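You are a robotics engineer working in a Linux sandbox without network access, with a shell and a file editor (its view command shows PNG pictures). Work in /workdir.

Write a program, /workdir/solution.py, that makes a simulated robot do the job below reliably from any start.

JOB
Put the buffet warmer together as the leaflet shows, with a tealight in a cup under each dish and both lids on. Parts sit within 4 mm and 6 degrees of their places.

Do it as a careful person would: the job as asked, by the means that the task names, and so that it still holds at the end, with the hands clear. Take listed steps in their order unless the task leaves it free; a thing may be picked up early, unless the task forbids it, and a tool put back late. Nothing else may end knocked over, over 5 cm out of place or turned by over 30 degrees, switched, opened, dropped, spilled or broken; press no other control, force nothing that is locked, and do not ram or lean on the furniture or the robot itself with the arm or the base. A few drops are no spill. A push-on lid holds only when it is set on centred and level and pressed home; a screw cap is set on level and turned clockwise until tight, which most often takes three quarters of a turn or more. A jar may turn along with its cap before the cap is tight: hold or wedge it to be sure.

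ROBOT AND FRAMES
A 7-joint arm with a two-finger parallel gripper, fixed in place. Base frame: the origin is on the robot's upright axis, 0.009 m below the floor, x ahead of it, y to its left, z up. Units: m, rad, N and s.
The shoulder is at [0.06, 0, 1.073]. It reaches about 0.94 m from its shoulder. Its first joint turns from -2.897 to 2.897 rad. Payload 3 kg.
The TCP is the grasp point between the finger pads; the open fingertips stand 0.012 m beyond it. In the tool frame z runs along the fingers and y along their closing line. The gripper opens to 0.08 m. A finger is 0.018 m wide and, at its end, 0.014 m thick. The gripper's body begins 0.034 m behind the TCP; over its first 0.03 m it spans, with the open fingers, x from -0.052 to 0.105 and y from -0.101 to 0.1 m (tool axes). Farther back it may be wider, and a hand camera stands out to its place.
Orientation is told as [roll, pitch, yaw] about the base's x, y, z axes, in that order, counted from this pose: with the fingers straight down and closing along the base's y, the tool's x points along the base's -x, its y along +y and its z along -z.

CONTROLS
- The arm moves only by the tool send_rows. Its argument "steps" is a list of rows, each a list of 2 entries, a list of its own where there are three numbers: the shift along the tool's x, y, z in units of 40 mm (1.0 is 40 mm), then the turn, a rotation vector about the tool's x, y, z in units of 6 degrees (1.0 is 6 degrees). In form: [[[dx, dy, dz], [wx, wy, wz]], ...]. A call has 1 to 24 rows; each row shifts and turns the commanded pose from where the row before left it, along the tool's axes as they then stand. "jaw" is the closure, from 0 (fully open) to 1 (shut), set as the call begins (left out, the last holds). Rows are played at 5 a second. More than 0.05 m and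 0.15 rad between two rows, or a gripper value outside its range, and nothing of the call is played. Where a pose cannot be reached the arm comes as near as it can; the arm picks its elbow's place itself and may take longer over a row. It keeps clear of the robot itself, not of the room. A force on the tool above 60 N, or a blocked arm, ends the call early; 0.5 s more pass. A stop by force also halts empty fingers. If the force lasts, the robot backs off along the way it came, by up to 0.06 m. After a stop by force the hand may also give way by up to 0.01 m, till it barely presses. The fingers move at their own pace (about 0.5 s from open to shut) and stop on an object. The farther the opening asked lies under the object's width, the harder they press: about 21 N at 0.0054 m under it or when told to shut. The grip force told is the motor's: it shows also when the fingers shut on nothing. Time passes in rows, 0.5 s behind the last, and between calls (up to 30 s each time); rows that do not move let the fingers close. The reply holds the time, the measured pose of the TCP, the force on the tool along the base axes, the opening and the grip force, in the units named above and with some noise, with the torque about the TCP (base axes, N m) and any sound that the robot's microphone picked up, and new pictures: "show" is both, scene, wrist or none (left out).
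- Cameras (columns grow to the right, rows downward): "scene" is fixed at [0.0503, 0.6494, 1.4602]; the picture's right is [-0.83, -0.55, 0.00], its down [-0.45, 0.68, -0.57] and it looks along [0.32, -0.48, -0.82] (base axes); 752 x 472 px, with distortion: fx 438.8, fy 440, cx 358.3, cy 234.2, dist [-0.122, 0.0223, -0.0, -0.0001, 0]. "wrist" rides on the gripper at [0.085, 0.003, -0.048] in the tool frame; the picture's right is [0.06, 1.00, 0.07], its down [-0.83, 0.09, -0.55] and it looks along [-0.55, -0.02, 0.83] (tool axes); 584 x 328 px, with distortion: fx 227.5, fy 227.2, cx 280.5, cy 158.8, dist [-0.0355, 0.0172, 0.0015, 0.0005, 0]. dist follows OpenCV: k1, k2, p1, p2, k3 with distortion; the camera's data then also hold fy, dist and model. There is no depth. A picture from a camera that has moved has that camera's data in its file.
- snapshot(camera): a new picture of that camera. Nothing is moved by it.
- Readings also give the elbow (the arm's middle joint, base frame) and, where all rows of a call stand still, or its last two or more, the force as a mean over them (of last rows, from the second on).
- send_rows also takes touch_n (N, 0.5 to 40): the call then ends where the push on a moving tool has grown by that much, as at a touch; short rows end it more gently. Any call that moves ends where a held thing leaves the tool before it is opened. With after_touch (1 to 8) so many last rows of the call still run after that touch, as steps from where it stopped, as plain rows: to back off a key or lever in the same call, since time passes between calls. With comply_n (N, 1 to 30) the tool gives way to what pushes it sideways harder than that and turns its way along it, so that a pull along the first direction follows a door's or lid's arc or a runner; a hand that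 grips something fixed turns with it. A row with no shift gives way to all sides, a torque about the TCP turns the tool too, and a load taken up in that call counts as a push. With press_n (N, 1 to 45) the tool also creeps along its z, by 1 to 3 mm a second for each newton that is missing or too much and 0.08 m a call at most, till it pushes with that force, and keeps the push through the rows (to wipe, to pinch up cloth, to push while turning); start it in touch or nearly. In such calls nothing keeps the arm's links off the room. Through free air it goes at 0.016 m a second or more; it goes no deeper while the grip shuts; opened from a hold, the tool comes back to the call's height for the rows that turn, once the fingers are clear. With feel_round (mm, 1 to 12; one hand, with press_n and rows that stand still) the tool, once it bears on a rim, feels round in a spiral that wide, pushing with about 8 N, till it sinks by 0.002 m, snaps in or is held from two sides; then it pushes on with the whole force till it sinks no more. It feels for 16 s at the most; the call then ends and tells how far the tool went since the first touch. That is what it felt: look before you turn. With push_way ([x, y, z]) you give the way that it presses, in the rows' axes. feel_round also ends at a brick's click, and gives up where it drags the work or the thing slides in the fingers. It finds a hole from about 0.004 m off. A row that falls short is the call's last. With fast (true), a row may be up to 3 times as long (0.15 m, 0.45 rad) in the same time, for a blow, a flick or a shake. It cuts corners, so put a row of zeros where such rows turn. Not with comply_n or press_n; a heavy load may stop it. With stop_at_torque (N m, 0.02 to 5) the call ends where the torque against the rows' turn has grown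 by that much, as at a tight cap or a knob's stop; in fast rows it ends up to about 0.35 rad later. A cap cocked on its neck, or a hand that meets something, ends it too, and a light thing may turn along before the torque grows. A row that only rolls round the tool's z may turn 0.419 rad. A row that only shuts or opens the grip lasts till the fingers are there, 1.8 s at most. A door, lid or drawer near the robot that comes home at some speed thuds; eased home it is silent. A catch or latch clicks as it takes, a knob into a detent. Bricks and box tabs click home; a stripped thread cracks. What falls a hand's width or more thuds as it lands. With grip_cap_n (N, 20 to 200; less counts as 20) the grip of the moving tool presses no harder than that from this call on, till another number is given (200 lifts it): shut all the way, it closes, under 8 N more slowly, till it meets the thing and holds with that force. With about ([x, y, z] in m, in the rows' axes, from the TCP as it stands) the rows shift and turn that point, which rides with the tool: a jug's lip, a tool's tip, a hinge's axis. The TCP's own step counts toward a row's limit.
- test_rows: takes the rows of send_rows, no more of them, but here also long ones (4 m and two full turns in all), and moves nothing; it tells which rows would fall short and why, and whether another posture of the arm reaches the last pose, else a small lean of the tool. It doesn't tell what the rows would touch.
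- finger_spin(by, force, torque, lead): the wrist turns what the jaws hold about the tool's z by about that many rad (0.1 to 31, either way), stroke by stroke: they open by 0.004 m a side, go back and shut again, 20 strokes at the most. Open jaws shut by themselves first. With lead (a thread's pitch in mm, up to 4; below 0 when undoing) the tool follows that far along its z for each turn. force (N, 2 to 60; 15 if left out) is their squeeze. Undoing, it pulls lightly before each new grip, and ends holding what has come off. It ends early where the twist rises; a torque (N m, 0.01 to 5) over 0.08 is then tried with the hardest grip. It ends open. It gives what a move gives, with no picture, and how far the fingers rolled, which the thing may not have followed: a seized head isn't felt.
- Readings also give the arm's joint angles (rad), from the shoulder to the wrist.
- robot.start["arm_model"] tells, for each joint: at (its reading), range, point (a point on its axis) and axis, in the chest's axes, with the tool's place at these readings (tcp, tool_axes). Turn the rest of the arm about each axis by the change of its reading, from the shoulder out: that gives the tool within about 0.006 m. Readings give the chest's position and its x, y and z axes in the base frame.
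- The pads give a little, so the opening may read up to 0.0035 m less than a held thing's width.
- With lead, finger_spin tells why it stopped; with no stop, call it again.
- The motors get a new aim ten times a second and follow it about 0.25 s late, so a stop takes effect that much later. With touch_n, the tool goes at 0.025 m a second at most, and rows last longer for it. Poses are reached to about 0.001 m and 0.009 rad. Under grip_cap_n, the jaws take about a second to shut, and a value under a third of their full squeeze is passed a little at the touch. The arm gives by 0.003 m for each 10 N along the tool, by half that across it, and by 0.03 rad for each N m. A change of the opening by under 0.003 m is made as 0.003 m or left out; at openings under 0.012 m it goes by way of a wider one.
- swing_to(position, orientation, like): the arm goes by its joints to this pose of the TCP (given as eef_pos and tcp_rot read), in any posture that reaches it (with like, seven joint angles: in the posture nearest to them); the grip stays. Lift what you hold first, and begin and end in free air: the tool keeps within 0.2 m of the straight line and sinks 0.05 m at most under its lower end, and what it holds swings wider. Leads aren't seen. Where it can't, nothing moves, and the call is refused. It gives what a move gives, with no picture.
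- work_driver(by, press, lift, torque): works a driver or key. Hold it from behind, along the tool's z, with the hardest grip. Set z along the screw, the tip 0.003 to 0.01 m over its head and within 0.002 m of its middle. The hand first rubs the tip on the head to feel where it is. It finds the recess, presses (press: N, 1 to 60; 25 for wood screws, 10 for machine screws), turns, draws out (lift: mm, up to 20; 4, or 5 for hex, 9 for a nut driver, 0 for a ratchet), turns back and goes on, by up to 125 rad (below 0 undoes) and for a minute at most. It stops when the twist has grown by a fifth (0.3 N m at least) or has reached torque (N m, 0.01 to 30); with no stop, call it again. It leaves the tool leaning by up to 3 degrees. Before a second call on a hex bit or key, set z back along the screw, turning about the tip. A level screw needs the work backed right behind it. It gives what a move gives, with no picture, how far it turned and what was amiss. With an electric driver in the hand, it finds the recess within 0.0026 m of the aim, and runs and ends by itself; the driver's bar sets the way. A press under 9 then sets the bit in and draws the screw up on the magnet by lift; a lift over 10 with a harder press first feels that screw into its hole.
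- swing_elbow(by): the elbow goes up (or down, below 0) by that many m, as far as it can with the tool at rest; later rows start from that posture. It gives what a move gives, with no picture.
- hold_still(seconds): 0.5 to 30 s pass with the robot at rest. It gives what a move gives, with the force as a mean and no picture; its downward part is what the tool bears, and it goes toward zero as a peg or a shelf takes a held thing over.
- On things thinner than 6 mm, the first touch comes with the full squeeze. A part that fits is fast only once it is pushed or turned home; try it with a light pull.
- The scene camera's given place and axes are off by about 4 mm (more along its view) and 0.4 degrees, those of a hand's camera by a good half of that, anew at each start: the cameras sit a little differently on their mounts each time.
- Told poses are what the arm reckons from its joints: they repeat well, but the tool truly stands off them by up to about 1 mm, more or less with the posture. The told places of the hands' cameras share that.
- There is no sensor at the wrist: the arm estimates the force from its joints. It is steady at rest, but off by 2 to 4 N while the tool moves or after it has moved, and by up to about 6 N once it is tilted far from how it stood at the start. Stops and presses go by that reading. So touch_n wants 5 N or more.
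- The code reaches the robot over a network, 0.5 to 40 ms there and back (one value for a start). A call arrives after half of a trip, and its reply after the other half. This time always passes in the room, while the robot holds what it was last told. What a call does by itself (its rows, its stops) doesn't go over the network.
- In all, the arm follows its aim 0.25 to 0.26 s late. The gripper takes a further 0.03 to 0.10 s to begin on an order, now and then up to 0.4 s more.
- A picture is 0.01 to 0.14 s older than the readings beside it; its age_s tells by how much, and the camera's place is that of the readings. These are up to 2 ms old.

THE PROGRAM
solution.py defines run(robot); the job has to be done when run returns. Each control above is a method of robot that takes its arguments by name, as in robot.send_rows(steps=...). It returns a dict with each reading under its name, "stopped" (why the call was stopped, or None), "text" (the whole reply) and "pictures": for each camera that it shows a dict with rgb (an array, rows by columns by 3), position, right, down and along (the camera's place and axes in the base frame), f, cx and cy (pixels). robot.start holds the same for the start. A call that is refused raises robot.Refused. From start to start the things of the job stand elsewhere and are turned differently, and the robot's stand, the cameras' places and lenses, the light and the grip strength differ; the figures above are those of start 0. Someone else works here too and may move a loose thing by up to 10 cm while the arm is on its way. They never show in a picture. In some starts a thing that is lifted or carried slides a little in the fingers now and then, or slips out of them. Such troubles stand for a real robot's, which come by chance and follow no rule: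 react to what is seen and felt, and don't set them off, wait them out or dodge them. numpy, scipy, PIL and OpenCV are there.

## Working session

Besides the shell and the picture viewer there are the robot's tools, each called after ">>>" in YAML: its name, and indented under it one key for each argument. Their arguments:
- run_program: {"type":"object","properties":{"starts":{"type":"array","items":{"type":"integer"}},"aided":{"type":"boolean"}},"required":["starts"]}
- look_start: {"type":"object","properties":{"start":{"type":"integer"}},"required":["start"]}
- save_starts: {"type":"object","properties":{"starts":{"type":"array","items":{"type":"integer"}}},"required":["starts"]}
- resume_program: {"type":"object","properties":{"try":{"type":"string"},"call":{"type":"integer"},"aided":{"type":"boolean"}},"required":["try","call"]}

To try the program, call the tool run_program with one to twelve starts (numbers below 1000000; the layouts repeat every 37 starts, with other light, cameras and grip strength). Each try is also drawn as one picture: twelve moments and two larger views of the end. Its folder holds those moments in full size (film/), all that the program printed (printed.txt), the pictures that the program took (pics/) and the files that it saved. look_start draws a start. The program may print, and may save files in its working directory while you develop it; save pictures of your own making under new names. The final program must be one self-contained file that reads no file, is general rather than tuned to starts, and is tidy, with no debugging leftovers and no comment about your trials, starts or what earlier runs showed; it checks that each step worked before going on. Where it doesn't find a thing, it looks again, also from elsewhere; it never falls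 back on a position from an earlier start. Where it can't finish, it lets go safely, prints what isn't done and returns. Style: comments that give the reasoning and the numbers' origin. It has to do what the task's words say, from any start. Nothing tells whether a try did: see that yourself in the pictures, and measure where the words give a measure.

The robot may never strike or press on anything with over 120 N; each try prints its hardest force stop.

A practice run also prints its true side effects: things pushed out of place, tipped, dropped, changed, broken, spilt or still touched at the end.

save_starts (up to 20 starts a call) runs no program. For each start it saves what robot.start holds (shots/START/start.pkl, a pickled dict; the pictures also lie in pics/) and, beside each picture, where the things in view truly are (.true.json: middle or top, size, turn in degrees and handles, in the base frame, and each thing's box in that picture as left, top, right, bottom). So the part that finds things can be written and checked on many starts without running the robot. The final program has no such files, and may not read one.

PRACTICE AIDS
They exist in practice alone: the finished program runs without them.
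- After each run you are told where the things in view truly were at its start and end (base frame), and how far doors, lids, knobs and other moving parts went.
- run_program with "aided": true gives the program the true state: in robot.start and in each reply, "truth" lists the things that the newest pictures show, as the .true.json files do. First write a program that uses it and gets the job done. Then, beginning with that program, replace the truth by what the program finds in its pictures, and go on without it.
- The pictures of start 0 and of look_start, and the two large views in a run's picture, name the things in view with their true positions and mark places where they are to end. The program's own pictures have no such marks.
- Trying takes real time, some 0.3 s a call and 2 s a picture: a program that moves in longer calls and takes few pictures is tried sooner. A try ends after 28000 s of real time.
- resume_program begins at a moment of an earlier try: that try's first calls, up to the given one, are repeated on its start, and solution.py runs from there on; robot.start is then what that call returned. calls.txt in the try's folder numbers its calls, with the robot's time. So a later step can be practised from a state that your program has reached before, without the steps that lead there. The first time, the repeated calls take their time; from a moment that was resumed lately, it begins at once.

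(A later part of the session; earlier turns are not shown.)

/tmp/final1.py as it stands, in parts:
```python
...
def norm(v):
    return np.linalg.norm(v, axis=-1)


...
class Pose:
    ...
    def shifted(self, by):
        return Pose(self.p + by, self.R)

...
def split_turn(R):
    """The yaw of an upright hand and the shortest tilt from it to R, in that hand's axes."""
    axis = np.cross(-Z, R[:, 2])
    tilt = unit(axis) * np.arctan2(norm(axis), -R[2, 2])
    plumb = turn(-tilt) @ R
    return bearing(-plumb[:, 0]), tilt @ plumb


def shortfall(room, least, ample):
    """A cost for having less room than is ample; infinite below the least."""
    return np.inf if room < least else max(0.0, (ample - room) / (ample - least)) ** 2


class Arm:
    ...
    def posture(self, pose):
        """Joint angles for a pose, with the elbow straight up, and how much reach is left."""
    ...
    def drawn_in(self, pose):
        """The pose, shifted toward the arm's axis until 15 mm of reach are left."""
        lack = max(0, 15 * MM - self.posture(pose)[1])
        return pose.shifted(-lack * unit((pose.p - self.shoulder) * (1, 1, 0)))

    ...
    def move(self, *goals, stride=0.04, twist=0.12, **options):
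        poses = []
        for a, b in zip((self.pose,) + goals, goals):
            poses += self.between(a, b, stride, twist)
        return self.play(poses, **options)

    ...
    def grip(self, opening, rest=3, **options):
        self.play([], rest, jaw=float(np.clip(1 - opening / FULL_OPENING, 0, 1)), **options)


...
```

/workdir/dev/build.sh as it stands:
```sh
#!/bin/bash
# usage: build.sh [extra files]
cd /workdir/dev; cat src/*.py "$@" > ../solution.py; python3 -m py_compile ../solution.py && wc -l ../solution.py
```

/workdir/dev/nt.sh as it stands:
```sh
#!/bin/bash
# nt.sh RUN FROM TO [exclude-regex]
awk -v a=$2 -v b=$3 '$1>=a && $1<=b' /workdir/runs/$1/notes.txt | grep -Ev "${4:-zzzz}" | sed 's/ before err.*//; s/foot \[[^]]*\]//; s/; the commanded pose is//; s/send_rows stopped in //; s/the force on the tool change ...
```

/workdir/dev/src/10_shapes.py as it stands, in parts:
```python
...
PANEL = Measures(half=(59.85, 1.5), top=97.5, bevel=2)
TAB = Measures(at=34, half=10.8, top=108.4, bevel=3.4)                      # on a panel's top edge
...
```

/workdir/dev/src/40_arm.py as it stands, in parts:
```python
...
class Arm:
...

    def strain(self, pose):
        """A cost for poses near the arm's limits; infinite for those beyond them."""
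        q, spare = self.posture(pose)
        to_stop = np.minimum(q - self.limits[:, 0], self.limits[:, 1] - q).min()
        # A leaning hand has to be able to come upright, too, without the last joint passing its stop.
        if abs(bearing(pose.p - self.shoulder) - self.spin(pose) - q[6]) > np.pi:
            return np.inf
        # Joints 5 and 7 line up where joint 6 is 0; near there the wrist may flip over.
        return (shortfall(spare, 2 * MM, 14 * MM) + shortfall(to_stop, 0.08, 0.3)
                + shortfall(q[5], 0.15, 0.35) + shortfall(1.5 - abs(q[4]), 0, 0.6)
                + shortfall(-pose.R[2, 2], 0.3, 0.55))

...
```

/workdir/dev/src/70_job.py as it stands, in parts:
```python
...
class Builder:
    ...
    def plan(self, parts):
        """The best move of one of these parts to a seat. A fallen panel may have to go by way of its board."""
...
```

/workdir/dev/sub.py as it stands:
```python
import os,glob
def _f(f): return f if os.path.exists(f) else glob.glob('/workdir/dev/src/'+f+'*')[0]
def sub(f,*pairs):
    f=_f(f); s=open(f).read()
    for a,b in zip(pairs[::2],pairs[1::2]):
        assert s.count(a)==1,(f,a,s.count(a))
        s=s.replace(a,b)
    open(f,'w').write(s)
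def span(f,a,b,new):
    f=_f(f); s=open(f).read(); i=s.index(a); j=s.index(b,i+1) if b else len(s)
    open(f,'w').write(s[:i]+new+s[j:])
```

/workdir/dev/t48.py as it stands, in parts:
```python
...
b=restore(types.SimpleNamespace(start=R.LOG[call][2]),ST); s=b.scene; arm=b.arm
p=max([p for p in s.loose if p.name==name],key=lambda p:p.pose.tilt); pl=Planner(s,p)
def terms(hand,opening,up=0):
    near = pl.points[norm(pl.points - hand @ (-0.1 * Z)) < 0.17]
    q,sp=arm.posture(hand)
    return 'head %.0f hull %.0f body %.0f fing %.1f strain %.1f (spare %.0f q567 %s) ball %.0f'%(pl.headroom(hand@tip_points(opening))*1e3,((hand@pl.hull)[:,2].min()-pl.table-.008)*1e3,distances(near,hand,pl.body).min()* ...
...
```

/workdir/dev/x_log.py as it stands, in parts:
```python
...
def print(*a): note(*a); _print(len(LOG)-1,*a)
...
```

```bash
cd /workdir/dev; cat src/50_plan.py; cat t56.py
```

```text
# ---------------------------------------------------------------- planning

# The leaflet's steps, with lengths in mm that follow from the parts' measures. `places` are the seats
# in the carrier's frame, and `entry` is how far a part sinks into its seat. One that stops more than
# `slack` too high has caught on an edge. `ledge` is how high above its foot the fingertips have to
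# stay to clear the carrier by 2 mm: fingers that rest on it would drag it along as they open.
Step = namedtuple("Step", "name count carrier places yaw entry slack ledge")
STEPS = {step.name: step for step in (
    Step("cup", 2, "base", ((57, 0, 9), (-57, 0, 9)), 0, 4, 3.2, 5),
    Step("tealight", 2, "cup", ((0, 0, 3.8),), 0, 12, 3.2, 13),
    Step("panel", 2, "base", ((122, 0, 8.7), (-122, 0, 8.7)), np.pi / 2, 18, 7, 20),
    Step("frame", 1, "base", ((0, 0, 107.2),), 0, 10, 3.2, 0),
    Step("dish", 2, "frame", ((57, 0, -44.6), (-57, 0, -44.6)), 0, 47, 6.7, 49),
    Step("lid", 2, "dish", ((0, 0, 43.7),), 0, 6, 3.2, 8),
)}
# Opening fingers may tip a standing panel against its channel's wall; one that sinks the last bit stays upright.
PANEL_FALL = 2 * MM

WRIST_RADIUS = 50 * MM                  # of the wrist's housings, as pictures of the arm show them
PINCHED_TAB = (0, 0, PANEL.top + 4)     # on the line about which a panel swings when it is held by a tab
PULL_OPENING = 40 * MM                  # fingers this far apart can turn a flat panel that they press on

# `tilt` is the turn from upright with which the part arrives, if one move cannot quite right it.
Plan = namedtuple("Plan", "part grip seat tilt cost")
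TILT_COST = 8       # per radian; a cost of 1 stands for a tight or awkward, but workable move
# A way to hold a part. `hand` is the tool's pose in the part's frame.
Grip = namedtuple("Grip", "hand width opening cost")


class Seat(namedtuple("Seat", "carrier place")):
    """A place on a carrier. It moves with that, but is always taken to be level."""

    @property
    def pose(self):
        return upright(self.carrier.pose.p, self.carrier.pose.yaw) @ self.place


def finger_boxes(opening):
    """Lower and upper corners of boxes around a finger, in tool axes with y taken unsigned.

    The fingertip is as the robot's data give it; from there the finger slants outward to the body.
    """
    boxes = [((-9, 0, -4), (9, 14, 12)), ((-10, 8, -10), (10, 18, -4)),
             ((-10, 12, -16), (10, 22, -10)), ((-11, 12, -34), (11, 26, -16))]
    return np.array(boxes) * MM + opening / 2 * Y


def body_boxes(camera):
    """The gripper's body in three tiers, the wrist, the block on its back, the stalk and the camera.

    The robot's data give the span of all of them, pictures of the hand how it is shared out.
    """
    fixed = [((-21, 0, -50), (21, 102, -34)), ((-26, 0, -70), (26, 102, -50)),
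             ((-32, 0, -105), (32, 102, -70)), ((-46, 0, -250), (46, 46, -102)),
             ((-52, 0, -84), (-30, 16, -44)), ((30, 0, -95), (80, 10, -62))]
    housing = np.array([((-10, 0, -30), (12, 21, 4)), ((12, 0, -30), (23, 21, -5))])
    return np.vstack([np.array(fixed) * MM, housing * MM + camera * (1, 0, 1)])


def distances(points, hand, boxes):
    """How near the points come to each of these boxes of the hand."""
    local = hand.inv() @ points
    local[:, 1] = np.abs(local[:, 1])
    gaps = np.maximum(boxes[:, 0] - local[:, None], local[:, None] - boxes[:, 1])
    return norm(np.maximum(gaps, 0)).min(0, initial=1.0)


def tightness(gaps):
    """A cost for small gaps beside the fingers; steep under 2.5 mm, which sight and arm may use up."""
    return shortfall(gaps.min(), 0.5 * MM, 6 * MM) + sum(2 * shortfall(gap, 0.5 * MM, 2.5 * MM) for gap in gaps)


def hull_points(boxes):
    """Points on the lower faces of these boxes, on both sides of the hand."""
    points = np.vstack([lattice(np.linspace(a[0], b[0], 4), np.linspace(a[1], b[1], 4), b[2])
                        for a, b in boxes / MM])
    return np.vstack([points, points * (1, -1, 1)])


def tip_points(opening):
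    reach = opening / 2 + 14 * MM
    return np.array(list(product((-9 * MM, 9 * MM), (-reach, 0, reach), (12 * MM,))))


def holds(name):
    """Where a part can be held: the fingertips' place (mm), the hand's yaw, the width and a cost."""
    around, both = np.radians(np.arange(0, 360, 10)), (0, np.pi)

    def across(width, *depths):
        # The pads are 18 mm wide, so they still cover the diameter from 6 mm off it.
        return [(off * heading(yaw) + z * Z, yaw, width, cost + abs(off) / 12)
                for yaw, off, (z, cost) in product(around, (0, -6, 6), depths)]

    if name == "cup":           # as deep as the surface under it allows, or else by its wall
        walls = [(22.5 * heading(yaw + side + np.pi / 2) + 5 * Z, yaw, 4.5, 0.7) for yaw in around for side in both]
        return across(48, (2.5, 0)) + walls
    if name == "tealight":      # the tips must stay above the cup's rim, so it falls the last 4 mm
        return across(38, (10, 0), (15, 1.5))
    if name == "lid":
        return [((0, 0, 18), yaw, 23, 0) for yaw in around]
    if name == "panel":         # between the tabs; less deep where the other panel stands close
        return [((x, 0, z), yaw, 3, cost + abs(x) / 20) for yaw in both for x in (0, -10, 10)
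                for z, cost in ((69, 0), (76, 0.1), (82, 0.4), (86, 1))]
    if name == "frame":         # across a handle, where the pads bear its weight without twisting
        return [((x, 0, 6), yaw + np.pi / 2, 8, 0) for yaw in both for x in (-136, 136)]
    # A dish is pinched across its rim, which is 13 mm wide with the wall.
    rims = [(48, 0, np.pi / 2), (-48, 0, np.pi / 2), (0, 56.5, 0), (0, -56.5, 0)]
    return [((x, y, 41.5), yaw + along, 13, abs(y) / 200) for yaw in both for x, y, along in rims]


def standing_grips(part):
    """Each hold with the hand leaning more or less, which gains reach or room but costs accuracy."""
    for (tips, yaw, width, cost), lean in product(holds(part.name), np.radians(np.arange(-40, 41, 5))):
        centre = (np.array(tips) * part.scale + (12 * np.cos(lean) + 9 * abs(np.sin(lean))) * Z) * MM
        yield hand_pose(centre, yaw, lean), width, cost + 2.5 * abs(lean)


def rising_axis(pose):
    """A panel's own x, in the sense in which a turn about it stands the panel up."""
    return pose.R[:, 0] * np.copysign(1, np.cross(pose.R[:, 2], Z) @ pose.R[:, 0])


def tab_grips(part):
    """A fallen panel is wider than the jaws, so the pads' corners take it across a tab.

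    With the hand leaning out over the tab by 45 degrees, as much the other way stands it up.
    """
    face = np.copysign(1, part.pose.R[2, 1]) * Y
    shoulder = Pose(PANEL.top * MM * part.scale * Z, np.column_stack([Z, np.cross(face, Z), face]))
    pad = lattice(np.linspace(-9, 9, 73), 0, np.linspace(0, 12, 49))
    leans = np.radians((50, 45, 40, 35, 30, 0, -20, -40))
    for side, yaw, out, below in product((-1, 1), (0, np.pi), leans, (0.7, 1.5, 2.5, 4, 6, 8)):
        hand = hand_pose(side * TAB.at * MM * part.scale * Y, yaw, -out * np.cos(yaw))
        # The tab's straight side is only 7 mm long. To cover it, the pads go as far below the panel as
        # they can with a light press, and as near to its body as they can without landing on it.
        hand = hand.shifted(-((hand @ pad)[:, 2].min() + (PANEL.half[1] + below) * MM) * Z)
        low = (hand @ pad)[(hand @ pad)[:, 2] < (PANEL.half[1] - 0.5) * MM]
        yield shoulder @ hand.shifted((1.2 * MM - low[:, 0].min()) * X), 2 * TAB.half, 6 * 0.72 ** below


def tilts(part, hand):
    """The turns from upright with which a part can arrive in this grip, the smallest first.

    Low over a seat, the hand can lean 40 degrees toward its camera and 64 the other way.
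    """
    lean = np.arctan2(-hand.R[2, 0], -hand.R[2, 2])
    limits = np.radians((40, 35, 30, 20, 0))
    rests = set(lean - np.clip(lean, -1.6 * limits, limits)) if is_overturned(part) else [0]
    return [rest * hand.R[:, 1] for rest in sorted(rests, key=abs)]


def is_overturned(part):
    return not part.shape.period and part.pose.tilt > 0.7


def righting_grips(part):
    """Grips across a level diameter of an overturned cup or tealight, about which the hand turns it."""
    axis, lowest = part.pose.R[:, 2], part.foot()
    # The fingertips stay over what it lies on, or over the rim of a seat that it lies in.
    floors = lowest + np.array([1.5, STEPS[part.name].ledge / 2, STEPS[part.name].ledge]) * MM
    for yaw, lean, floor in product(np.radians(np.arange(0, 360, 10)), np.radians(np.arange(-60, 41, 5)), floors):
        hand = hand_pose(part.middle(), yaw, lean)
        skew = hand.R[:, 1] @ axis
        if abs(skew) < 0.15:
            hand = hand.turned(skew * np.cross(axis, hand.R[:, 1])) @ Pose(-7 * MM * Z)
            rise = max(0, floor - (hand @ tip_points(0))[:, 2].min())
            hand = part.pose.inv() @ hand.shifted(rise * Z)
            yield hand, np.ptp(part.shape.skin[:, 0]) / MM, TILT_COST * norm(tilts(part, hand)[0]) + rise / (5 * MM)


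def grips(part):
    """All grips of a part, the plainest first, each with the jaws 14 or 6 mm wider than the part."""
    ways = list(righting_grips(part) if is_overturned(part) else standing_grips(part))
    if part.name == "panel" and part.pose.tilt > 0.5:
        ways += tab_grips(part)
    return sorted((Grip(hand, width * MM * part.scale, (width * part.scale + spare) * MM, cost + (14 - spare) / 20)
                   for hand, width, cost in ways for spare in (14, 6)), key=lambda grip: grip.cost)


def rolled_grips(part):
    """The last resort for a cup or tealight far out behind something tall: one finger higher than the other."""
    rolled, top = [], part.shape.skin[:, 2].max() * part.scale
    for grip, roll in product(grips(part), np.radians((7, -7, 14, -14))):
        hand = grip.hand.turned(roll * np.cross(grip.hand.R[:, 1], Z), grip.hand @ (6 * MM * Z))
        hand = hand.shifted(max(0, MM - (hand @ tip_points(grip.opening))[:, 2].min()) * Z)
        overlap = top - (hand @ tip_points(0)[1::3])[:, 2].min() - abs(roll) * grip.width / 2
        # The pads would twist a cup's thin wall square to themselves.
        if overlap > 3 * MM and grip.width > 10 * MM:
            rolled.append(grip._replace(hand=hand, cost=grip.cost + 5 * abs(roll)))
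    return sorted(rolled, key=lambda grip: grip.cost)


def release(part, hand, width, tilt):
    """Where, counted from its seat, a part has to be let go because it or the fingertips can go no lower."""
    pose = Pose().turned(tilt, part.pose.inv() @ part.middle())
    fall = max(-part.moved_to(pose).foot(), PANEL_FALL * (part.name == "panel"),
               STEPS[part.name].ledge * MM * part.scale - (pose @ hand @ tip_points(width))[:, 2].min())
    if part.name != "dish":
        return pose.shifted(fall * Z)
    # Swinging out of the pinch, a dish would jolt the frame sideways; so its far rim rests first.
    out = unit(hand.p * (1, 1, 0)).round()
    near_rim, far_rim = ((side * out * DISH.rim + DISH.top * Z) * MM * part.scale for side in (1, -1))
    return Pose().turned(np.cross(out, Z) * fall / norm(near_rim - far_rim), far_rim)


class Planner:
    """Chooses grips and heights of travel that keep the hand clear of all but the part in question."""

    def __init__(self, scene, part=None):
        self.arm, self.table = scene.arm, scene.table
        obstacles = scene.others(part) + scene.fixtures
        self.points = np.vstack([other.skin() for other in obstacles] + [np.zeros((0, 3))])
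        self.plates = [(other.pose.inv(), np.r_[plate.half, plate.top] * MM * other.scale) for other in obstacles
                       for name, plate in (("base", BASE), ("board", BOARD)) if other.name == name]
        self.boards = [other for other in scene.fixtures if other.name == "board"]
        self.body = body_boxes(self.arm.camera)
        self.hull = hull_points(self.body)

    def headroom(self, points):
        """How high the points are over the table, or over a plate that they come within 2 mm of."""
        ground = np.full(len(points), self.table)
        for into, size in self.plates:
            ground[(np.abs(into @ points)[:, :2] < size[:2] + 2 * MM).all(1)] = self.table + size[2]
        return (points[:, 2] - ground).min()

    def cost(self, hand, opening, bound, fingers_up=0.0):
        """How tight and awkward a pose of the hand is. The count is given up at the bound."""
        near = self.points[norm(self.points - hand @ (-0.1 * Z)) < 0.17]
        terms = (
            lambda: 0.06 * (self.arm.spin(hand) - bearing(hand.p - self.arm.shoulder)) ** 2,
            lambda: 3 * shortfall(self.headroom(hand @ tip_points(opening)), -2 * MM, 1.5 * MM),
            # The hand's body stays over the height of the boards everywhere.
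            lambda: 2 * shortfall((hand @ self.hull)[:, 2].min() - self.table - BOARD.top * MM, 1.5 * MM, 20 * MM),
            lambda: 2 * shortfall(distances(near, hand, self.body).min(), 2 * MM, 12 * MM),
            lambda: tightness(distances(near, hand.shifted(fingers_up * Z), finger_boxes(opening))),
            lambda: self.arm.strain(hand),
            lambda: 2 * shortfall(self.cloud.query(self.arm.wrist_balls(hand))[0].min() - WRIST_RADIUS, 0, 20 * MM))
        total = 0.0
        for term in terms:
            total += term()
            if total >= bound:
                return np.inf
        return total

    def best(self, part, seats, tried=(), bound=np.inf, given=None):
        """The cheapest way, if any, to put the part on one of the seats: in one of the given grips, or in any."""
        best = None
        period = part.shape.period or np.pi / 6
        seats = [Seat(carrier, place @ upright((0, 0, 0), yaw))
                 for carrier, place in seats for yaw in np.arange(0, 6.28, period)]
        for grip in given or grips(part):
            if grip.cost >= bound:
                break
            hand = part.pose @ grip.hand
            failures = sum(norm(hand.p - old.p) < 0.015 and abs(hand.R[:, 1] @ old.R[:, 1]) > 0.8 for old in tried)
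            # A flat panel is better dragged elsewhere than tried a third time in the same way.
            if failures > 1 and is_flat(part):
                continue
            # A tilted part is best taken across its level diameter.
            cost = grip.cost + failures + 2 * abs(hand.R[2, 1])
            cost += self.cost(hand, grip.opening, bound - cost)
            options = tilts(part, grip.hand) if cost < bound and self.can_close(hand, grip.width) else []
            for tilt in options:
                landing = release(part, grip.hand, grip.width, tilt) @ grip.hand
                for seat in seats:
                    total = cost + TILT_COST * (norm(tilt) - norm(options[0]))
                    total += self.cost(seat.pose @ landing, grip.width + 10 * MM, bound - total, 7 * MM)
                    if total < bound and self.can_carry(hand, seat.pose @ landing):
                        best, bound = Plan(part, grip, seat, tilt, total), total
        return best

    def lay_byes(self, panel, seats):
        """The best ways to lay a panel across the empty holders, to stand it up in a seat from there."""
        costs = {}
        lying = Pose(np.array([0, PANEL.top / 2, PANEL.half[1]]) * MM * panel.scale, turn(np.pi / 2 * X))
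        for board, yaw in product(self.boards, np.radians(np.arange(0, 360, 15))):
            place = Seat(board, upright(np.r_[HOLDERS.at, HOLDERS.top] * MM * board.scale, yaw) @ lying)
            plan = self.best(panel.moved_to(place.pose), seats, bound=min(costs.values(), default=np.inf) + 1)
            if plan:
                costs[place] = plan.cost
        return [place for place, cost in costs.items() if cost < min(costs.values()) + 1]

    def pull(self, panel, seats):
        """Poses of the hand, if any, that drag a fallen panel a short way to where it is well gripped.

        The search goes breadth first, in steps of 20 mm and 20 degrees along the panel's own sides.
        """
        seats = seats + self.lay_byes(panel, seats)
        start = upright(panel.middle(), bearing(panel.pose.R[:, 2]))
        # The fingertips' lowest edges press on both sides of the panel's middle.
        hands = [hand_pose(np.zeros(3), yaw, lean) @ Pose(-MM * (9 * np.sign(lean) * X + 12 * Z))
                 for lean in (0, 0.5, -0.5) for yaw in np.radians(np.arange(0, 360, 30))]
        # A graze of 4 mm only turns the panel aside.
        core = Part("panel", panel.pose @ Pose(4 * MM * Z), panel.scale * (1 - 4 / PANEL.half[0]))
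        queue, seen = [((0, 0, 0), [], dict.fromkeys(hands, 0))], {(0, 0, 0)}
        path, bound = [], np.inf
        for cell, track, costs in islice(queue, 600):
            place = start @ upright((20 * MM * cell[0], 20 * MM * cell[1], 0), np.radians(20 * cell[2]))
            motion = place @ start.inv()
            # Whatever would come to be over the panel is in its way.
            if track and core.blocks(*(motion.inv() @ (self.points - low * Z) for low in (3 * MM, 1)), 0).any():
                continue
            costs = {hand: max(cost, self.cost(place @ hand, PULL_OPENING, 3)) for hand, cost in costs.items()}
            costs = {hand: cost for hand, cost in costs.items() if cost < np.inf}
            toll = 0.25 * len(track)
            plan = costs and track and self.best(panel.moved_to(motion @ panel.pose), seats, bound=bound - toll)
            if plan:
                path, bound = [stop @ min(costs, key=costs.get) for stop in track + [place]], plan.cost + toll
            for step in (X, Y, Z, -X, -Y, -Z) if costs else ():
                if tuple(cell + step) not in seen:
                    seen.add(tuple(cell + step))
                    queue.append((tuple(cell + step), track + [place], costs))
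        return path

    def raising(self, panel, hand):
        """Poses, if any, that raise a panel by its tab while its foot stays down.

        The hand turns along with it as far as it can; by the rest, the tab turns between the pads.
        """
        foot, tab, axis = panel.pose.p, panel.at(*PINCHED_TAB), rising_axis(panel.pose)
        angle = np.arctan2(np.cross(panel.pose.R[:, 2], Z) @ axis, panel.pose.R[2, 2])
        for rest in np.linspace(0, 1, 11):
            way = [hand.turned(-rest * swing * axis, tab).turned(swing * axis, foot)
                   for swing in np.linspace(0, angle, 23)]
            if (self.arm.strain(way[-1]) < 0.5
                    and all(distances(self.points, pose, self.body).min() > 3 * MM for pose in way)):
                return way
        return []

    def can_close(self, hand, width):
        """Do the fingertips get as far as the part? Round a tealight, they could meet its cup first."""
        return distances(self.points, hand, finger_boxes(width)[:1])[0] > 0.5 * MM

    def can_carry(self, a, b):
        height = max(a.p[2], b.p[2]) + 0.1
        way = self.arm.between(a.at_height(height), b.at_height(height), 0.1, 0.4)
        return all(self.arm.strain(pose) < np.inf for pose in way)

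    def travel_height(self, a, b, load=np.zeros((0, 3))):
        """The least height of the tool at which it and its load pass 25 mm over everything."""
        riders = np.vstack([self.hull, tip_points(self.arm.opening), load])
        height = self.table
        for pose in [a] + self.arm.between(a, b, 0.02, 0.1):
            points = np.vstack([pose @ riders, self.arm.wrist_balls(pose) - WRIST_RADIUS * Z])
            under = np.full(len(points), self.table + HOLDERS.top * MM)
            pairs = cKDTree(points[:, :2]).sparse_distance_matrix(self.plan_view, 0.03, output_type="ndarray")
            np.maximum.at(under, pairs["i"], self.points[pairs["j"], 2])
            height = max(height, np.max(under - points[:, 2]) + pose.p[2] + 25 * MM)
        return height

    @cached_property
    def cloud(self):
        return cKDTree(self.points)

    @cached_property
    def plan_view(self):
        return cKDTree(self.points[:, :2])


from t48 import *
out=[]
for g in grips(p):
    h=p.pose@g.hand; near = pl.points[norm(pl.points - h @ (-0.1 * Z)) < 0.17]; q,sp=arm.posture(h)
    if g.opening-g.width>.01 or sp<-.03: continue
    m=[pl.headroom(h@tip_points(g.opening))*1e3+2,((h@pl.hull)[:,2].min()-pl.table-.008)*1e3-1.5,distances(near,h,pl.body).min()*1e3-2,distances(near,h,finger_boxes(g.opening)).min()*1e3-.5,(pl.cloud.query(arm.wrist_balls(h))[0].min()-WRIST_RADIUS)*1e3]
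    out.append((min(m),min(m[:4]),sp*1e3,g,h))
def show(L):
    for m,_,sp,g,h in L: print((g.hand.p*1e3).round(),'yaw %.0f lean %.0f'%(np.degrees(arm.spin(h)),np.degrees(split_turn(g.hand.R)[1][1])),terms(h,g.opening))
print('clear, best reach'); show(sorted([o for o in out if o[0]>0],key=lambda o:-o[2])[:8])
print('clear but ball, best reach'); show(sorted([o for o in out if o[1]>0],key=lambda o:-o[2])[:8])
print(p.pose.p,[(q.name,q.pose.p.round(3),np.degrees(q.pose.yaw).round()) for q in s.loose+s.fixtures if q.name in('panel','board','leaflet')],arm.shoulder,arm.links,arm.wrist)
```

```bash
cd /workdir/dev; ./nt.sh 060_start32 160 222; cat src/00_head.py
```

```text
163 track panel 2 0.71 [-0.0,-0.0,0.0] err [-0.1,0.3,-0.2] tilt 0.2/0
163 PICK panel cost 0.02 [0.0,0.0,75.8] lean [0. 0. 0.] q [ 0.4   1.    0.    1.15 -0.    1.    0.41] ('base',0)
167 track panel 1 0.71 [-0.2,-0.0,0.0] err [-0.3,0.3,-0.2] tilt 0.2/0
172   held 0.0028 20.7 [ 0.646  1.042 -0.389  1.136  0.384  1.035  0.241]
174   in hand panel [-0.2,0.0,-0.2] [0. 0. 0.]  0.0028 err [-0.4,0.5,-0.8] tilt 0.4/0
178   in hand panel [0.1,-0.1,-0.0] [ 0.  0. -0.]  0.0028 err [-0.3,0.3,-0.6] tilt 0.1/0
178 track base 1 0.90 [0.1,0.0,0.0] err [0.0,0.0,-0.4] tilt 0.1/0
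185   down True [-0.2,-0.0,-0.0] [-0.9,1.1,2.3]
194 track panel 2 0.95 [0.0,-0.0,0.0] err [-0.0,-0.5,-0.2] tilt 0.2/0
194   seat panel [0.1,0.0,0.2] tilt 0.2 yaw -0.1
200 track panel 2 0.88 [0.0,0.0,-0.0] err [-0.6,0.2,-0.4] tilt 0.2/0
200 Setback: the panel could not be gripped where it was.
202 STOCK
214 stock: missing [] [] 1s
220 track panel 2 0.81 [0.0,-0.0,0.0] err [-0.3,-0.0,-0.4] tilt 0.1/0
220 Setback: the panel could not be gripped where it was.
222 STOCK
"""Put the buffet warmer together in the order that its leaflet shows.

The base stays where it stands. Onto it go the two burner cups, the tealights,
the side panels, the top frame, the dishes and the lids.

The fits leave about a millimetre of play, so every part is located by fitting a
model of its edges to pictures of the hand camera, whose mounting is calibrated
on the base first. A part is looked at again just before it is gripped, in the
hand just before it is set down, and once more after it has been let go.
"""
from collections import namedtuple
from functools import cached_property
from itertools import islice, product
from types import SimpleNamespace as Measures

import cv2
import numpy as np
from scipy import ndimage
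from scipy.linalg import eigh
from scipy.spatial import ConvexHull, cKDTree
from scipy.spatial.transform import Rotation

MM = 0.001
X, Y, Z = np.eye(3)


# ---------------------------------------------------------------- geometry

def unit(v):
    v = np.asarray(v, float)
    return v / (np.linalg.norm(v, axis=-1, keepdims=True) + 1e-12)


def norm(v):
    return np.linalg.norm(v, axis=-1)


def turn(rotvec):
    return cv2.Rodrigues(np.array(rotvec, float))[0]


def rotvec(matrix):
    return Rotation.from_matrix(matrix).as_rotvec()


def wrap(angle, period=2 * np.pi):
    return (angle + period / 2) % period - period / 2


def bearing(v):
    return float(np.arctan2(v[1], v[0]))


def heading(angle):
    return np.array([np.cos(angle), np.sin(angle), 0.0])


class Pose:
    """A rigid placement: `pose @ pose` chains, `pose @ points` maps points."""

    def __init__(self, p=(0, 0, 0), R=np.eye(3)):
        self.p = np.array(p, float)
        self.R = np.array(R, float)

    def __matmul__(self, other):
        if isinstance(other, Pose):
            R = self.R @ other.R
            # One Newton step toward a true rotation keeps rounding errors from building up.
            return Pose(self.p + self.R @ other.p, 1.5 * R - 0.5 * R @ R.T @ R)
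        return np.asarray(other, float) @ self.R.T + self.p

    def inv(self):
        return Pose(-self.p @ self.R, self.R.T)

    def shifted(self, by):
        return Pose(self.p + by, self.R)

    def turned(self, by, about=None):
        about = self.p if about is None else about
        R = turn(by)
        return Pose(about + R @ (self.p - about), R @ self.R)

    def at_height(self, z):
        return Pose((*self.p[:2], z), self.R)

    @property
    def yaw(self):
        return bearing(self.R[:, 0])

    @property
    def tilt(self):
        return float(np.arccos(np.clip(self.R[2, 2], -1, 1)))


def upright(p, yaw=0.0):
    return Pose(p, turn(yaw * Z))
```

```bash
cd /workdir/dev; cat t48.py; python3 t56.py 060_start32 200 panel; python3 ev.py 060_start32:track:200:panel
```

```text
from mkresume import *
run,call=sys.argv[1],int(sys.argv[2]); name=sys.argv[3]; ST=state(run,call,*sys.argv[4:]); R=Run(run)
b=restore(types.SimpleNamespace(start=R.LOG[call][2]),ST); s=b.scene; arm=b.arm
p=max([p for p in s.loose if p.name==name],key=lambda p:p.pose.tilt); pl=Planner(s,p)
def terms(hand,opening,up=0):
    near = pl.points[norm(pl.points - hand @ (-0.1 * Z)) < 0.17]
    q,sp=arm.posture(hand)
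    return 'head %.0f hull %.0f body %.0f fing %.1f strain %.1f (spare %.0f q567 %s) ball %.0f'%(pl.headroom(hand@tip_points(opening))*1e3,((hand@pl.hull)[:,2].min()-pl.table-.008)*1e3,distances(near,hand,pl.body).min()*1e3,distances(near,hand.shifted(up*Z),finger_boxes(opening)).min()*1e3,arm.strain(hand),sp*1e3,q[4:].round(1),(pl.cloud.query(arm.wrist_balls(hand))[0].min()-WRIST_RADIUS)*1e3)
if __name__=='__main__':
  for g in grips(p):
    h=p.pose@g.hand
    if -h.R[2,2]>.55 and g.opening-g.width>.01 and abs(h.R[2,1])<.5:
        print((g.hand.p*1e3).round(),'lean %.0f'%np.degrees(split_turn(g.hand.R)[1][1]),terms(h,g.opening))
        if pl.cost(h,g.opening,99)<99:
          for seat in b.free_seats(name):
            for y in (0,np.pi): print('     ',terms(seat.pose@upright((0,0,0),y)@release(p,g.hand,g.width,np.zeros(3))@g.hand,g.width+.01,.007))
clear, best reach
[ 9.  0. 94.] yaw 130 lean 40 head 79 hull 94 body 86 fing 67.6 strain inf (spare 1 q567 [-0.7  1.2 -1.4]) ball 116
[ 9.  0. 94.] yaw -50 lean -40 head 79 hull 63 body 85 fing 67.6 strain inf (spare 1 q567 [-0.7  1.2  1.7]) ball 116
[ 9.  0. 91.] yaw 130 lean 40 head 75 hull 90 body 82 fing 64.0 strain inf (spare 1 q567 [-0.7  1.2 -1.4]) ball 112
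[ 9.  0. 91.] yaw -50 lean -40 head 75 hull 59 body 74 fing 64.0 strain inf (spare 1 q567 [-0.7  1.2  1.7]) ball 112
[ 9.  0. 94.] yaw 130 lean 35 head 79 hull 100 body 91 fing 67.3 strain inf (spare 1 q567 [-0.6  1.2 -1.5]) ball 131
[ 9.  0. 94.] yaw -50 lean -35 head 79 hull 73 body 92 fing 67.3 strain inf (spare 1 q567 [-0.6  1.2  1.6]) ball 131
[ 9.  0. 85.] yaw 130 lean 40 head 70 hull 84 body 77 fing 58.7 strain inf (spare 0 q567 [-0.7  1.2 -1.5]) ball 106
[ 9.  0. 85.] yaw -50 lean -40 head 70 hull 54 body 42 fing 58.7 strain inf (spare 0 q567 [-0.7  1.2  1.7]) ball 106
clear but ball, best reach
[ 9.  0. 94.] yaw 130 lean 40 head 79 hull 94 body 86 fing 67.6 strain inf (spare 1 q567 [-0.7  1.2 -1.4]) ball 116
[ 9.  0. 94.] yaw -50 lean -40 head 79 hull 63 body 85 fing 67.6 strain inf (spare 1 q567 [-0.7  1.2  1.7]) ball 116
[ 9.  0. 91.] yaw 130 lean 40 head 75 hull 90 body 82 fing 64.0 strain inf (spare 1 q567 [-0.7  1.2 -1.4]) ball 112
[ 9.  0. 91.] yaw -50 lean -40 head 75 hull 59 body 74 fing 64.0 strain inf (spare 1 q567 [-0.7  1.2  1.7]) ball 112
[ 9.  0. 94.] yaw 130 lean 35 head 79 hull 100 body 91 fing 67.3 strain inf (spare 1 q567 [-0.6  1.2 -1.5]) ball 131
[ 9.  0. 94.] yaw -50 lean -35 head 79 hull 73 body 92 fing 67.3 strain inf (spare 1 q567 [-0.6  1.2  1.6]) ball 131
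[ 9.  0. 85.] yaw 130 lean 40 head 70 hull 84 body 77 fing 58.7 strain inf (spare 0 q567 [-0.7  1.2 -1.5]) ball 106
[ 9.  0. 85.] yaw -50 lean -40 head 70 hull 54 body 42 fing 58.7 strain inf (spare 0 q567 [-0.7  1.2  1.7]) ball 106
[0.8203 0.331  0.7535] [('panel', array([0.82 , 0.331, 0.753]), np.float64(130.0)), ('board', array([0.75 , 0.271, 0.745]), np.float64(-50.0)), ('leaflet', array([0.764, 0.613, 0.748]), np.float64(-33.0))] [0.06   0.0001 1.0731] (np.float64(0.32662597875857946), np.float64(0.3927539051365371)) (np.float64(0.20707387509952155), np.float64(0.08802738353016352))
```

View /workdir/view/ev.png

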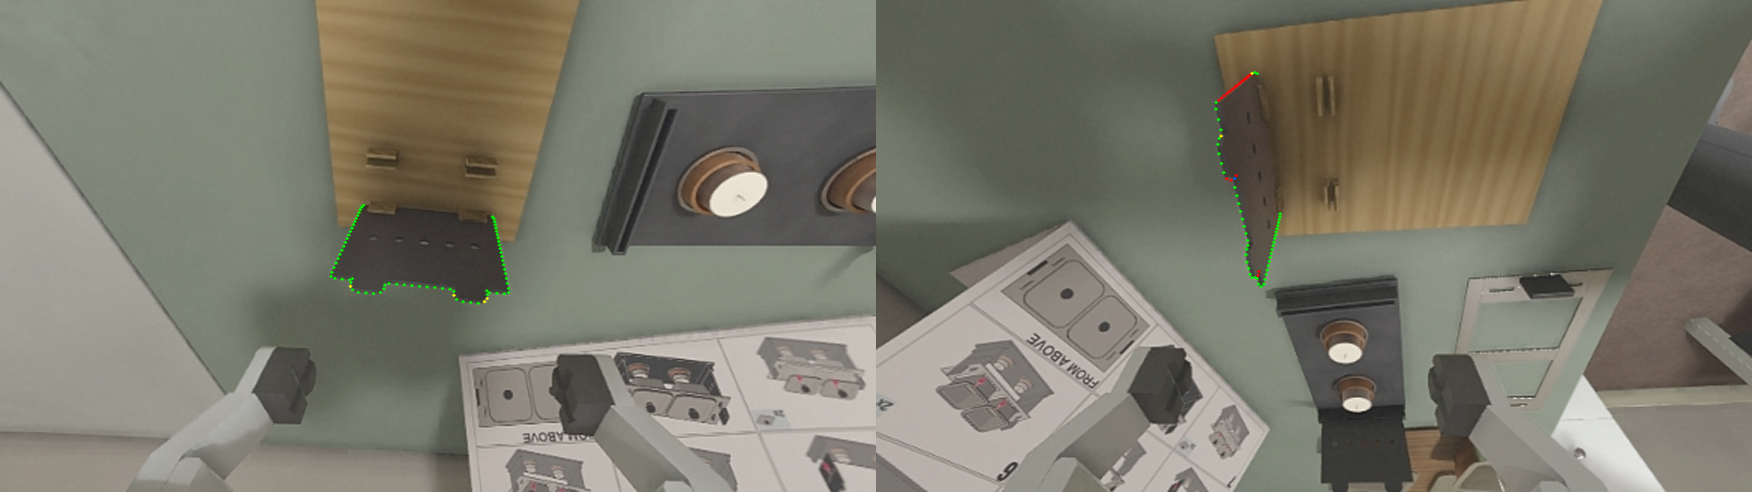

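```bash
cd /workdir/dev; grep -n "Measures(" src/10_shapes.py; cat src/30_search.py; cat > e.py <<'E'
from sub import sub
sub('50','''    if name == "panel":         # between the tabs; less deep where the other panel stands close
        return [((x, 0, z), yaw, 3, cost + abs(x) / 20) for yaw in both for x in (0, -10, 10)
                for z, cost in ((69, 0), (76, 0.1), (82, 0.4), (86, 1))]
''','''    if name == "panel":         # between the tabs; less deep where the other panel stands close
        faces = [((x, 0, z), yaw, 3, cost + abs(x) / 20) for yaw in both for x in (0, -10, 10)
                 for z, cost in ((69, 0), (76, 0.1), (82, 0.4), (86, 1))]
        # Across a tab the hold is shallow, but the hand can lean out to a far panel that faces the robot.
        return faces + [((x, 0, PANEL.top + 0.3), yaw + np.pi / 2, 2 * TAB.half, 2.2)
                        for yaw in both for x in (-TAB.at, TAB.at)]
''')
sub('40','''        """If the wrist has flipped over or the elbow has snapped through, swing to this pose's usual posture."""
        flipped = norm((self.joints - self.posture(self.drawn_in(self.pose))[0])[4:]) > 1.8
        pose = self.drawn_in(pose)
''','''        """If wrist, elbow or shoulder has flipped over, swing to this pose's usual posture."""
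        astray = self.joints - self.posture(self.drawn_in(self.pose))[0]
        # From up to a quarter turn astray they find back by themselves; from farther, they run into a stop.
        flipped = norm(astray[4:]) > 1.8 or abs(astray[0]) > np.pi / 2 or abs(self.joints[0]) > 2.7
        pose = self.drawn_in(pose)
''')
E
python3 e.py; ./build.sh; cat > t71.py <<'E'
from t48 import *
pn=b.plan([p]); h=p.pose@pn.grip.hand
print(pn.cost,(pn.grip.hand.p*1e3).round(1),np.degrees(split_turn(pn.grip.hand.R)[1]).round(),terms(h,pn.grip.opening)); print(terms(pn.seat.pose@pn.grip.hand,pn.grip.opening))
E
python3 t71.py 060_start32 200 panel
```

```text
7:BASE = Measures(half=(134.5, 67.6), foot=1.5, top=7.6)
8:RING = Measures(at=57, inner=25.8, outer=29.1, top=12.4)                    # on the base, for a cup
9:CHANNEL = Measures(at=122, half=(5.8, 65), mouth=(3.1, 61.1), top=26.2)     # on the base, for a panel
10:PANEL = Measures(half=(59.85, 1.5), top=97.5, bevel=2)
11:TAB = Measures(at=34, half=10.8, top=108.4, bevel=3.4)                      # on a panel's top edge
12:FRAME = Measures(half=(140, 70), top=2)
13:SLOT = Measures(at=(122, 34), half=(2.7, 12.5))                             # in the frame, for a tab
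14:WINDOW = Measures(at=57, half=(45.3, 53.8))                                 # in the frame, for a dish
15:HANDLE = Measures(at=136.2, half=(3.3, 19.4), top=28.5)                     # on the frame's ends
16:DISH = Measures(rim=(54.1, 62.6, 22), mouth=(44.9, 53.4, 13), floor=(37.7, 45.5, 7), under_rim=46.9, top=49.2)
17:LID = Measures(rim=(52.15, 60.6, 20.2), skirt=(43, 51.5, 12), under_rim=7.5, top=8.5)
18:KNOB = Measures(radius=11.5, foot=19, top=32.2, bevel=1.2)                  # on a lid
19:CUP = Measures(outer=24, inner=21, floor=23.9, top=15.2)
20:TEALIGHT = Measures(radius=18.75, top=23.4)
21:BOARD = Measures(half=(85, 125), top=8)                                     # the panels come on it,
22:HOLDERS = Measures(at=(0, 75), top=24)                                      # in four slotted holders
23:LEAFLET = Measures(half=210, back=136, top=264)
# --------------------------------------------------------------- searching

class Volume:
    """What several views say about the space over a rectangle, in level layers of square cells.

    An edge that truly lies in a layer falls on the same cells from every view and adds up;
    edges at other heights are smeared out.
    """

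    def __init__(self, views, middle, half, cell=3 * MM):
        self.views, self.middle, self.cell = views, middle, cell
        xs, ys = (np.arange(-h, h, cell) for h in half)
        self.grid = middle @ np.dstack([*np.meshgrid(xs, ys), np.zeros((len(ys), len(xs)))])
        self.layers = {}

    def layer(self, k):
        if k not in self.layers:
            total, seen = 0, 0
            for view in self.views:
                pixels = view.project(self.grid + k * self.cell * Z).astype(np.float32)
                cues = view.sample(pixels, view.cues)
                edge = cues[..., 0] + 1j * cues[..., 1]
                # A slope s in the picture is the slope a*s + b*conj(s) in the layer.
                by_y, by_x = np.gradient(pixels[..., 0] + 1j * pixels[..., 1])
                a, b = by_x.conj() + 1j * by_y.conj(), by_x + 1j * by_y
                level = a * a * edge + 2 * a * b * np.abs(edge) + b * b * edge.conj()
                level *= np.abs(edge) / (np.abs(level) + 1e-9)
                inside = view.inside(pixels)
                total += np.stack([level.real, level.imag, cues[..., 2]]) * inside
                seen += inside.astype(np.float32)
            self.layers[k] = total / (seen + 0.5)
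        return self.layers[k]

    def template(self, shape, scale, R):
        """Cells (counted from under the part's middle), cues and weights that a part turned by R shows."""
        R = self.middle.R.T @ R
        edges, skin = shape.edges[shape.edges[:, KIND] != CLOSE_UP], shape.skin @ R.T * scale
        foot = np.r_[skin[:, :2].mean(0), skin[:, 2].min()]
        upper = (np.abs(edges[:, ALONG] @ R[2]) < 0.6) & ((edges[:, FACE] + edges[:, SIDE]) @ R[2] > 0.3)
        edges = edges[upper][::max(1, upper.sum() // 48)]
        along = edges[:, ALONG] @ (R[0] + 1j * R[1])
        weight = -along ** 2 / np.abs(along) ** 2 / len(edges)
        for cue, points, weights in ((0, edges[:, PLACE], weight.real), (1, edges[:, PLACE], weight.imag),
                                     (2, shape.dark, np.full(len(shape.dark), 0.4 / max(1, len(shape.dark))))):
            for cell, w in zip(np.rint((points @ R.T * scale - foot) / self.cell).astype(int), weights):
                if abs(w) * len(edges) > 0.2:
                    yield cell, cue, w

    def candidates(self, name, scale, turns, heights, count):
        """The best places for a part whose lowest point is at one of these heights over the middle."""
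        shape, (rows, columns) = SHAPES[name], self.grid.shape[:2]
        best = np.full((rows, columns), -1, np.float32)
        choice = np.zeros((rows, columns, 2), int)
        for t, R in enumerate(turns):
            terms = [(dz, cue, w, np.s_[max(0, -dy):rows - max(0, dy), max(0, -dx):columns - max(0, dx)],
                      np.s_[max(0, dy):rows - max(0, -dy), max(0, dx):columns - max(0, -dx)])
                     for (dx, dy, dz), cue, w in self.template(shape, scale, R)]
            for k in np.unique(np.rint(np.array(heights) / self.cell).astype(int)):
                score = np.zeros_like(best)
                for dz, cue, w, to, source in terms:
                    cv2.scaleAdd(self.layer(k + dz)[cue][source], w, score[to], score[to])
                choice[score > best] = t, k
                np.maximum(best, score, out=best)
        peaks = np.argwhere(best == ndimage.maximum_filter(best, 7))
        found = []
        for row, column in peaks[np.argsort(-best[tuple(peaks.T)])[:count]]:
            t, k = choice[row, column]
            skin = shape.skin @ turns[t].T * scale
            foot = np.r_[skin[:, :2].mean(0), skin[:, 2].min()]
            pose = Pose(self.grid[row, column] + k * self.cell * Z - foot, turns[t])
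            found.append((best[row, column], Part(name, pose, scale)))
        return found


def best_match(candidates, views, others, doubt, least):
    """Fit the candidates and return the best whose support, and its mean with the score, exceed the least."""
    best, merit = None, least
    for score, part in candidates:
        fit([part], views, others, doubt, (9, 7, 5, 4, 3, 2))
        share = support(part, views, others) or 0
        if share > least and (score + share) / 2 > merit:
            best, merit = part, (score + share) / 2
    return best


def stances(name, lean=0.0, rest=(0, 0, 0), cell=3 * MM):
    """Turns of a part that leans by this angle from standing, or from lying turned over by `rest`.

    They are so closely spaced that one of them has the outline right to about a cell.
    """
    shape = SHAPES[name]
    lying, rest = any(rest), turn(rest)
    outline = (shape.skin @ rest.T)[:, :2]
    step = 1.5 * cell / norm(outline - outline.mean(0)).max()
    yaws = np.arange(0, 2 * np.pi if lying else shape.period, step) if shape.period else [0]
    # From above, a wrong lean shows only half as much as a wrong yaw.
    ways = 1 + int(2 * np.pi * np.sin(lean) / max(step, 0.12))
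    return [turn(lean * heading(2 * np.pi * k / ways)) @ turn(yaw * Z) @ rest for k in range(ways) for yaw in yaws]


2169 ../solution.py
2.75302325902343 [ 31.4   0.  103.7] [ -0. -10.  -0.] head 90 hull 132 body 1000 fing 1000.0 strain 0.0 (spare 19 q567 [ 0.1  0.9 -0.3]) ball 228
head 91 hull 133 body 1000 fing 1000.0 strain 0.0 (spare 28 q567 [-0.2  1.1  1.5]) ball 155
```

```bash
cd /workdir/dev; cat > e.py <<'E'
from sub import sub
sub('40','''        # From up to a quarter turn astray they find back by themselves; from farther, they run into a stop.
        flipped = norm(astray[4:]) > 1.8 or abs(astray[0]) > np.pi / 2 or abs(self.joints[0]) > 2.7
        pose = self.drawn_in(pose)
        if (flipped or self.joints[3] < sum(self.cranks)) and self.strain(pose) < np.inf:
''','''        # From about a quarter turn astray a joint finds back by itself; from farther, it runs into a stop.
        flipped = norm(astray[4:]) > 1.8 or abs(astray[0]) > np.pi / 2 or self.joints[3] < sum(self.cranks)
        # A swing may dip by 50 mm and tip the hand, so it is made that much higher, and as much again.
        start, pose = (self.drawn_in(end.shifted(0.1 * Z)) for end in (self.pose, pose))
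        if (flipped or self.to_stop(self.joints) < 0.02) and self.strain(pose) < np.inf:
            self.move(start)
''','''swing to this pose's usual posture''','''swing to the usual posture, over this pose''',
'''        q, spare = self.posture(pose)
        to_stop = np.minimum(q - self.limits[:, 0], self.limits[:, 1] - q).min()
''','''        q, spare = self.posture(pose)
''','shortfall(to_stop, 0.08, 0.3)','shortfall(self.to_stop(q), 0.08, 0.3)',
'''    def strain(self, pose):
''','''    def to_stop(self, joints):
        return np.minimum(joints - self.limits[:, 0], self.limits[:, 1] - joints).min()

    def strain(self, pose):
''')
E
python3 e.py; ./build.sh; cat lib.py | head -50; cat ../runs/058_start2001/pics/361_wrist.json; ./nt.sh 060_start2001 300 380 | grep -E "PICK|seat"
```

```text
2173 ../solution.py
import glob,types,sys,os
S=types.ModuleType('S'); sys.modules['S']=S
D=os.path.dirname(os.path.abspath(__file__))
for f in sorted(glob.glob(D+'/src/*.py')): exec(compile(open(f).read(),f,'exec'),S.__dict__)
from S import *
from vis import tile,gam,rect,tool
import pickle,json
def draw(view,parts,others=None,k=2,g=.7,match=True,crop=None):
    im=cv2.resize(gam(view.rgb,g),None,fx=k,fy=k,interpolation=cv2.INTER_CUBIC)
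    P=[]
    for s in sight(parts,[view],parts if others is None else others):
        px=view.project(s.points()); s.match(2.5); P.append(px)
        for p,m,u in zip(px,s.miss,s.sure):
            col=(0,255,0) if abs(m)<.4 and u>.3 else (255,255,0) if abs(m)<.9 and u>.3 else (255,0,0) if u>.3 else (0,100,255)
            cv2.circle(im,tuple(np.round(((p+.5)*k-.5)*16).astype(int)),14,col,-1,cv2.LINE_AA,4)
    if crop and P:
        c=(np.vstack(P).mean(0)*k).astype(int); x=np.clip(c[0]-crop[0]//2,0,im.shape[1]-crop[0]); y=np.clip(c[1]-crop[1]//2,0,im.shape[0]-crop[1]); im=im[y:y+crop[1],x:x+crop[0]]
    return im
NAMES={'warmer base':'base','top frame':'frame','side panel':'panel','burner cup':'cup','tealight':'tealight','small steel dish':'dish','small steel lid':'lid'}
def truth_parts(T):
    sc=[t['size'][0]/.28 for t in T if t['name']=='top frame'][0]
    return [Part(NAMES[t['name']],upright([*t['centre'][:2],t['foot_top_z'][0]],np.radians(t['yaw'])),sc) for t in T if t['name'] in NAMES]
def truth_of(s):
    T=json.load(open(f'{D}/../shots/{s}/pics/000_scene.true.json'))['things']
    for t in json.load(open(f'{D}/../shots/{s}/pics/000_wrist.true.json'))['things']:
        if not any(t['centre']==u['centre'] for u in T): T.append(t)
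    return T
np.set_printoptions(suppress=True,linewidth=200,precision=4)
def tilted(T,P):
    B=[t for t in T if t['name']=='slotted board']
    for t,p in zip([t for t in T if t['name'] in NAMES],P):
        if t['tilt']>8 and p.name in('cup','tealight'):
            c=np.mean([q.pose.p for q in P if q.name=='panel'],0); b=[q for q in P if q.name=='base'][0]
            d=b.pose.R[:,0]*np.sign((p.pose.p-c)@b.pose.R[:,0]); R=turn(np.cross(Z,d)*np.radians(t['tilt']))
            p.pose=Pose(t['centre']-R@Z*t['size'][2]/2,R)
    return P
{"position": [0.2546, 0.6967, 1.0411], "right": [0.3766, 0.926, -0.0269], "down": [0.7496, -0.2875, 0.5962], "along": [0.5443, -0.2445, -0.8025], "f": 220.8, "cx": 295.0, "cy": 171.2, "fy": 221.4, "dist": [-0.0344, 0.0065, -0.0007, -0.0001, 0], "model": "radial", "age_s": 0.085}300   seat panel [-1.1,-0.1,-0.2] tilt 0.2 yaw -0.1
305 PICK frame cost 0.04 [135.2,0.0,18.0] lean [0. 0. 0.] q [1.04 0.54 0.   2.27 0.   0.34 0.46] ('base',0)
331   seat frame [0.6,1.2,0.5] tilt 0.2 yaw -0.1
336 PICK dish cost 0.09 [-47.7,0.0,53.3] lean [0. 0. 0.] q [ 1.38  0.96  0.    1.3  -0.    0.89 -1.1 ] ('frame',0)
365   seat dish [0.7,-0.3,0.2] tilt 0.3 yaw 0.1
370 PICK dish cost 0.47 [47.7,0.0,53.3] lean [0. 0. 0.] q [ 1.23  1.02  0.    1.17 -0.    0.95  0.37] ('frame',0)
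```

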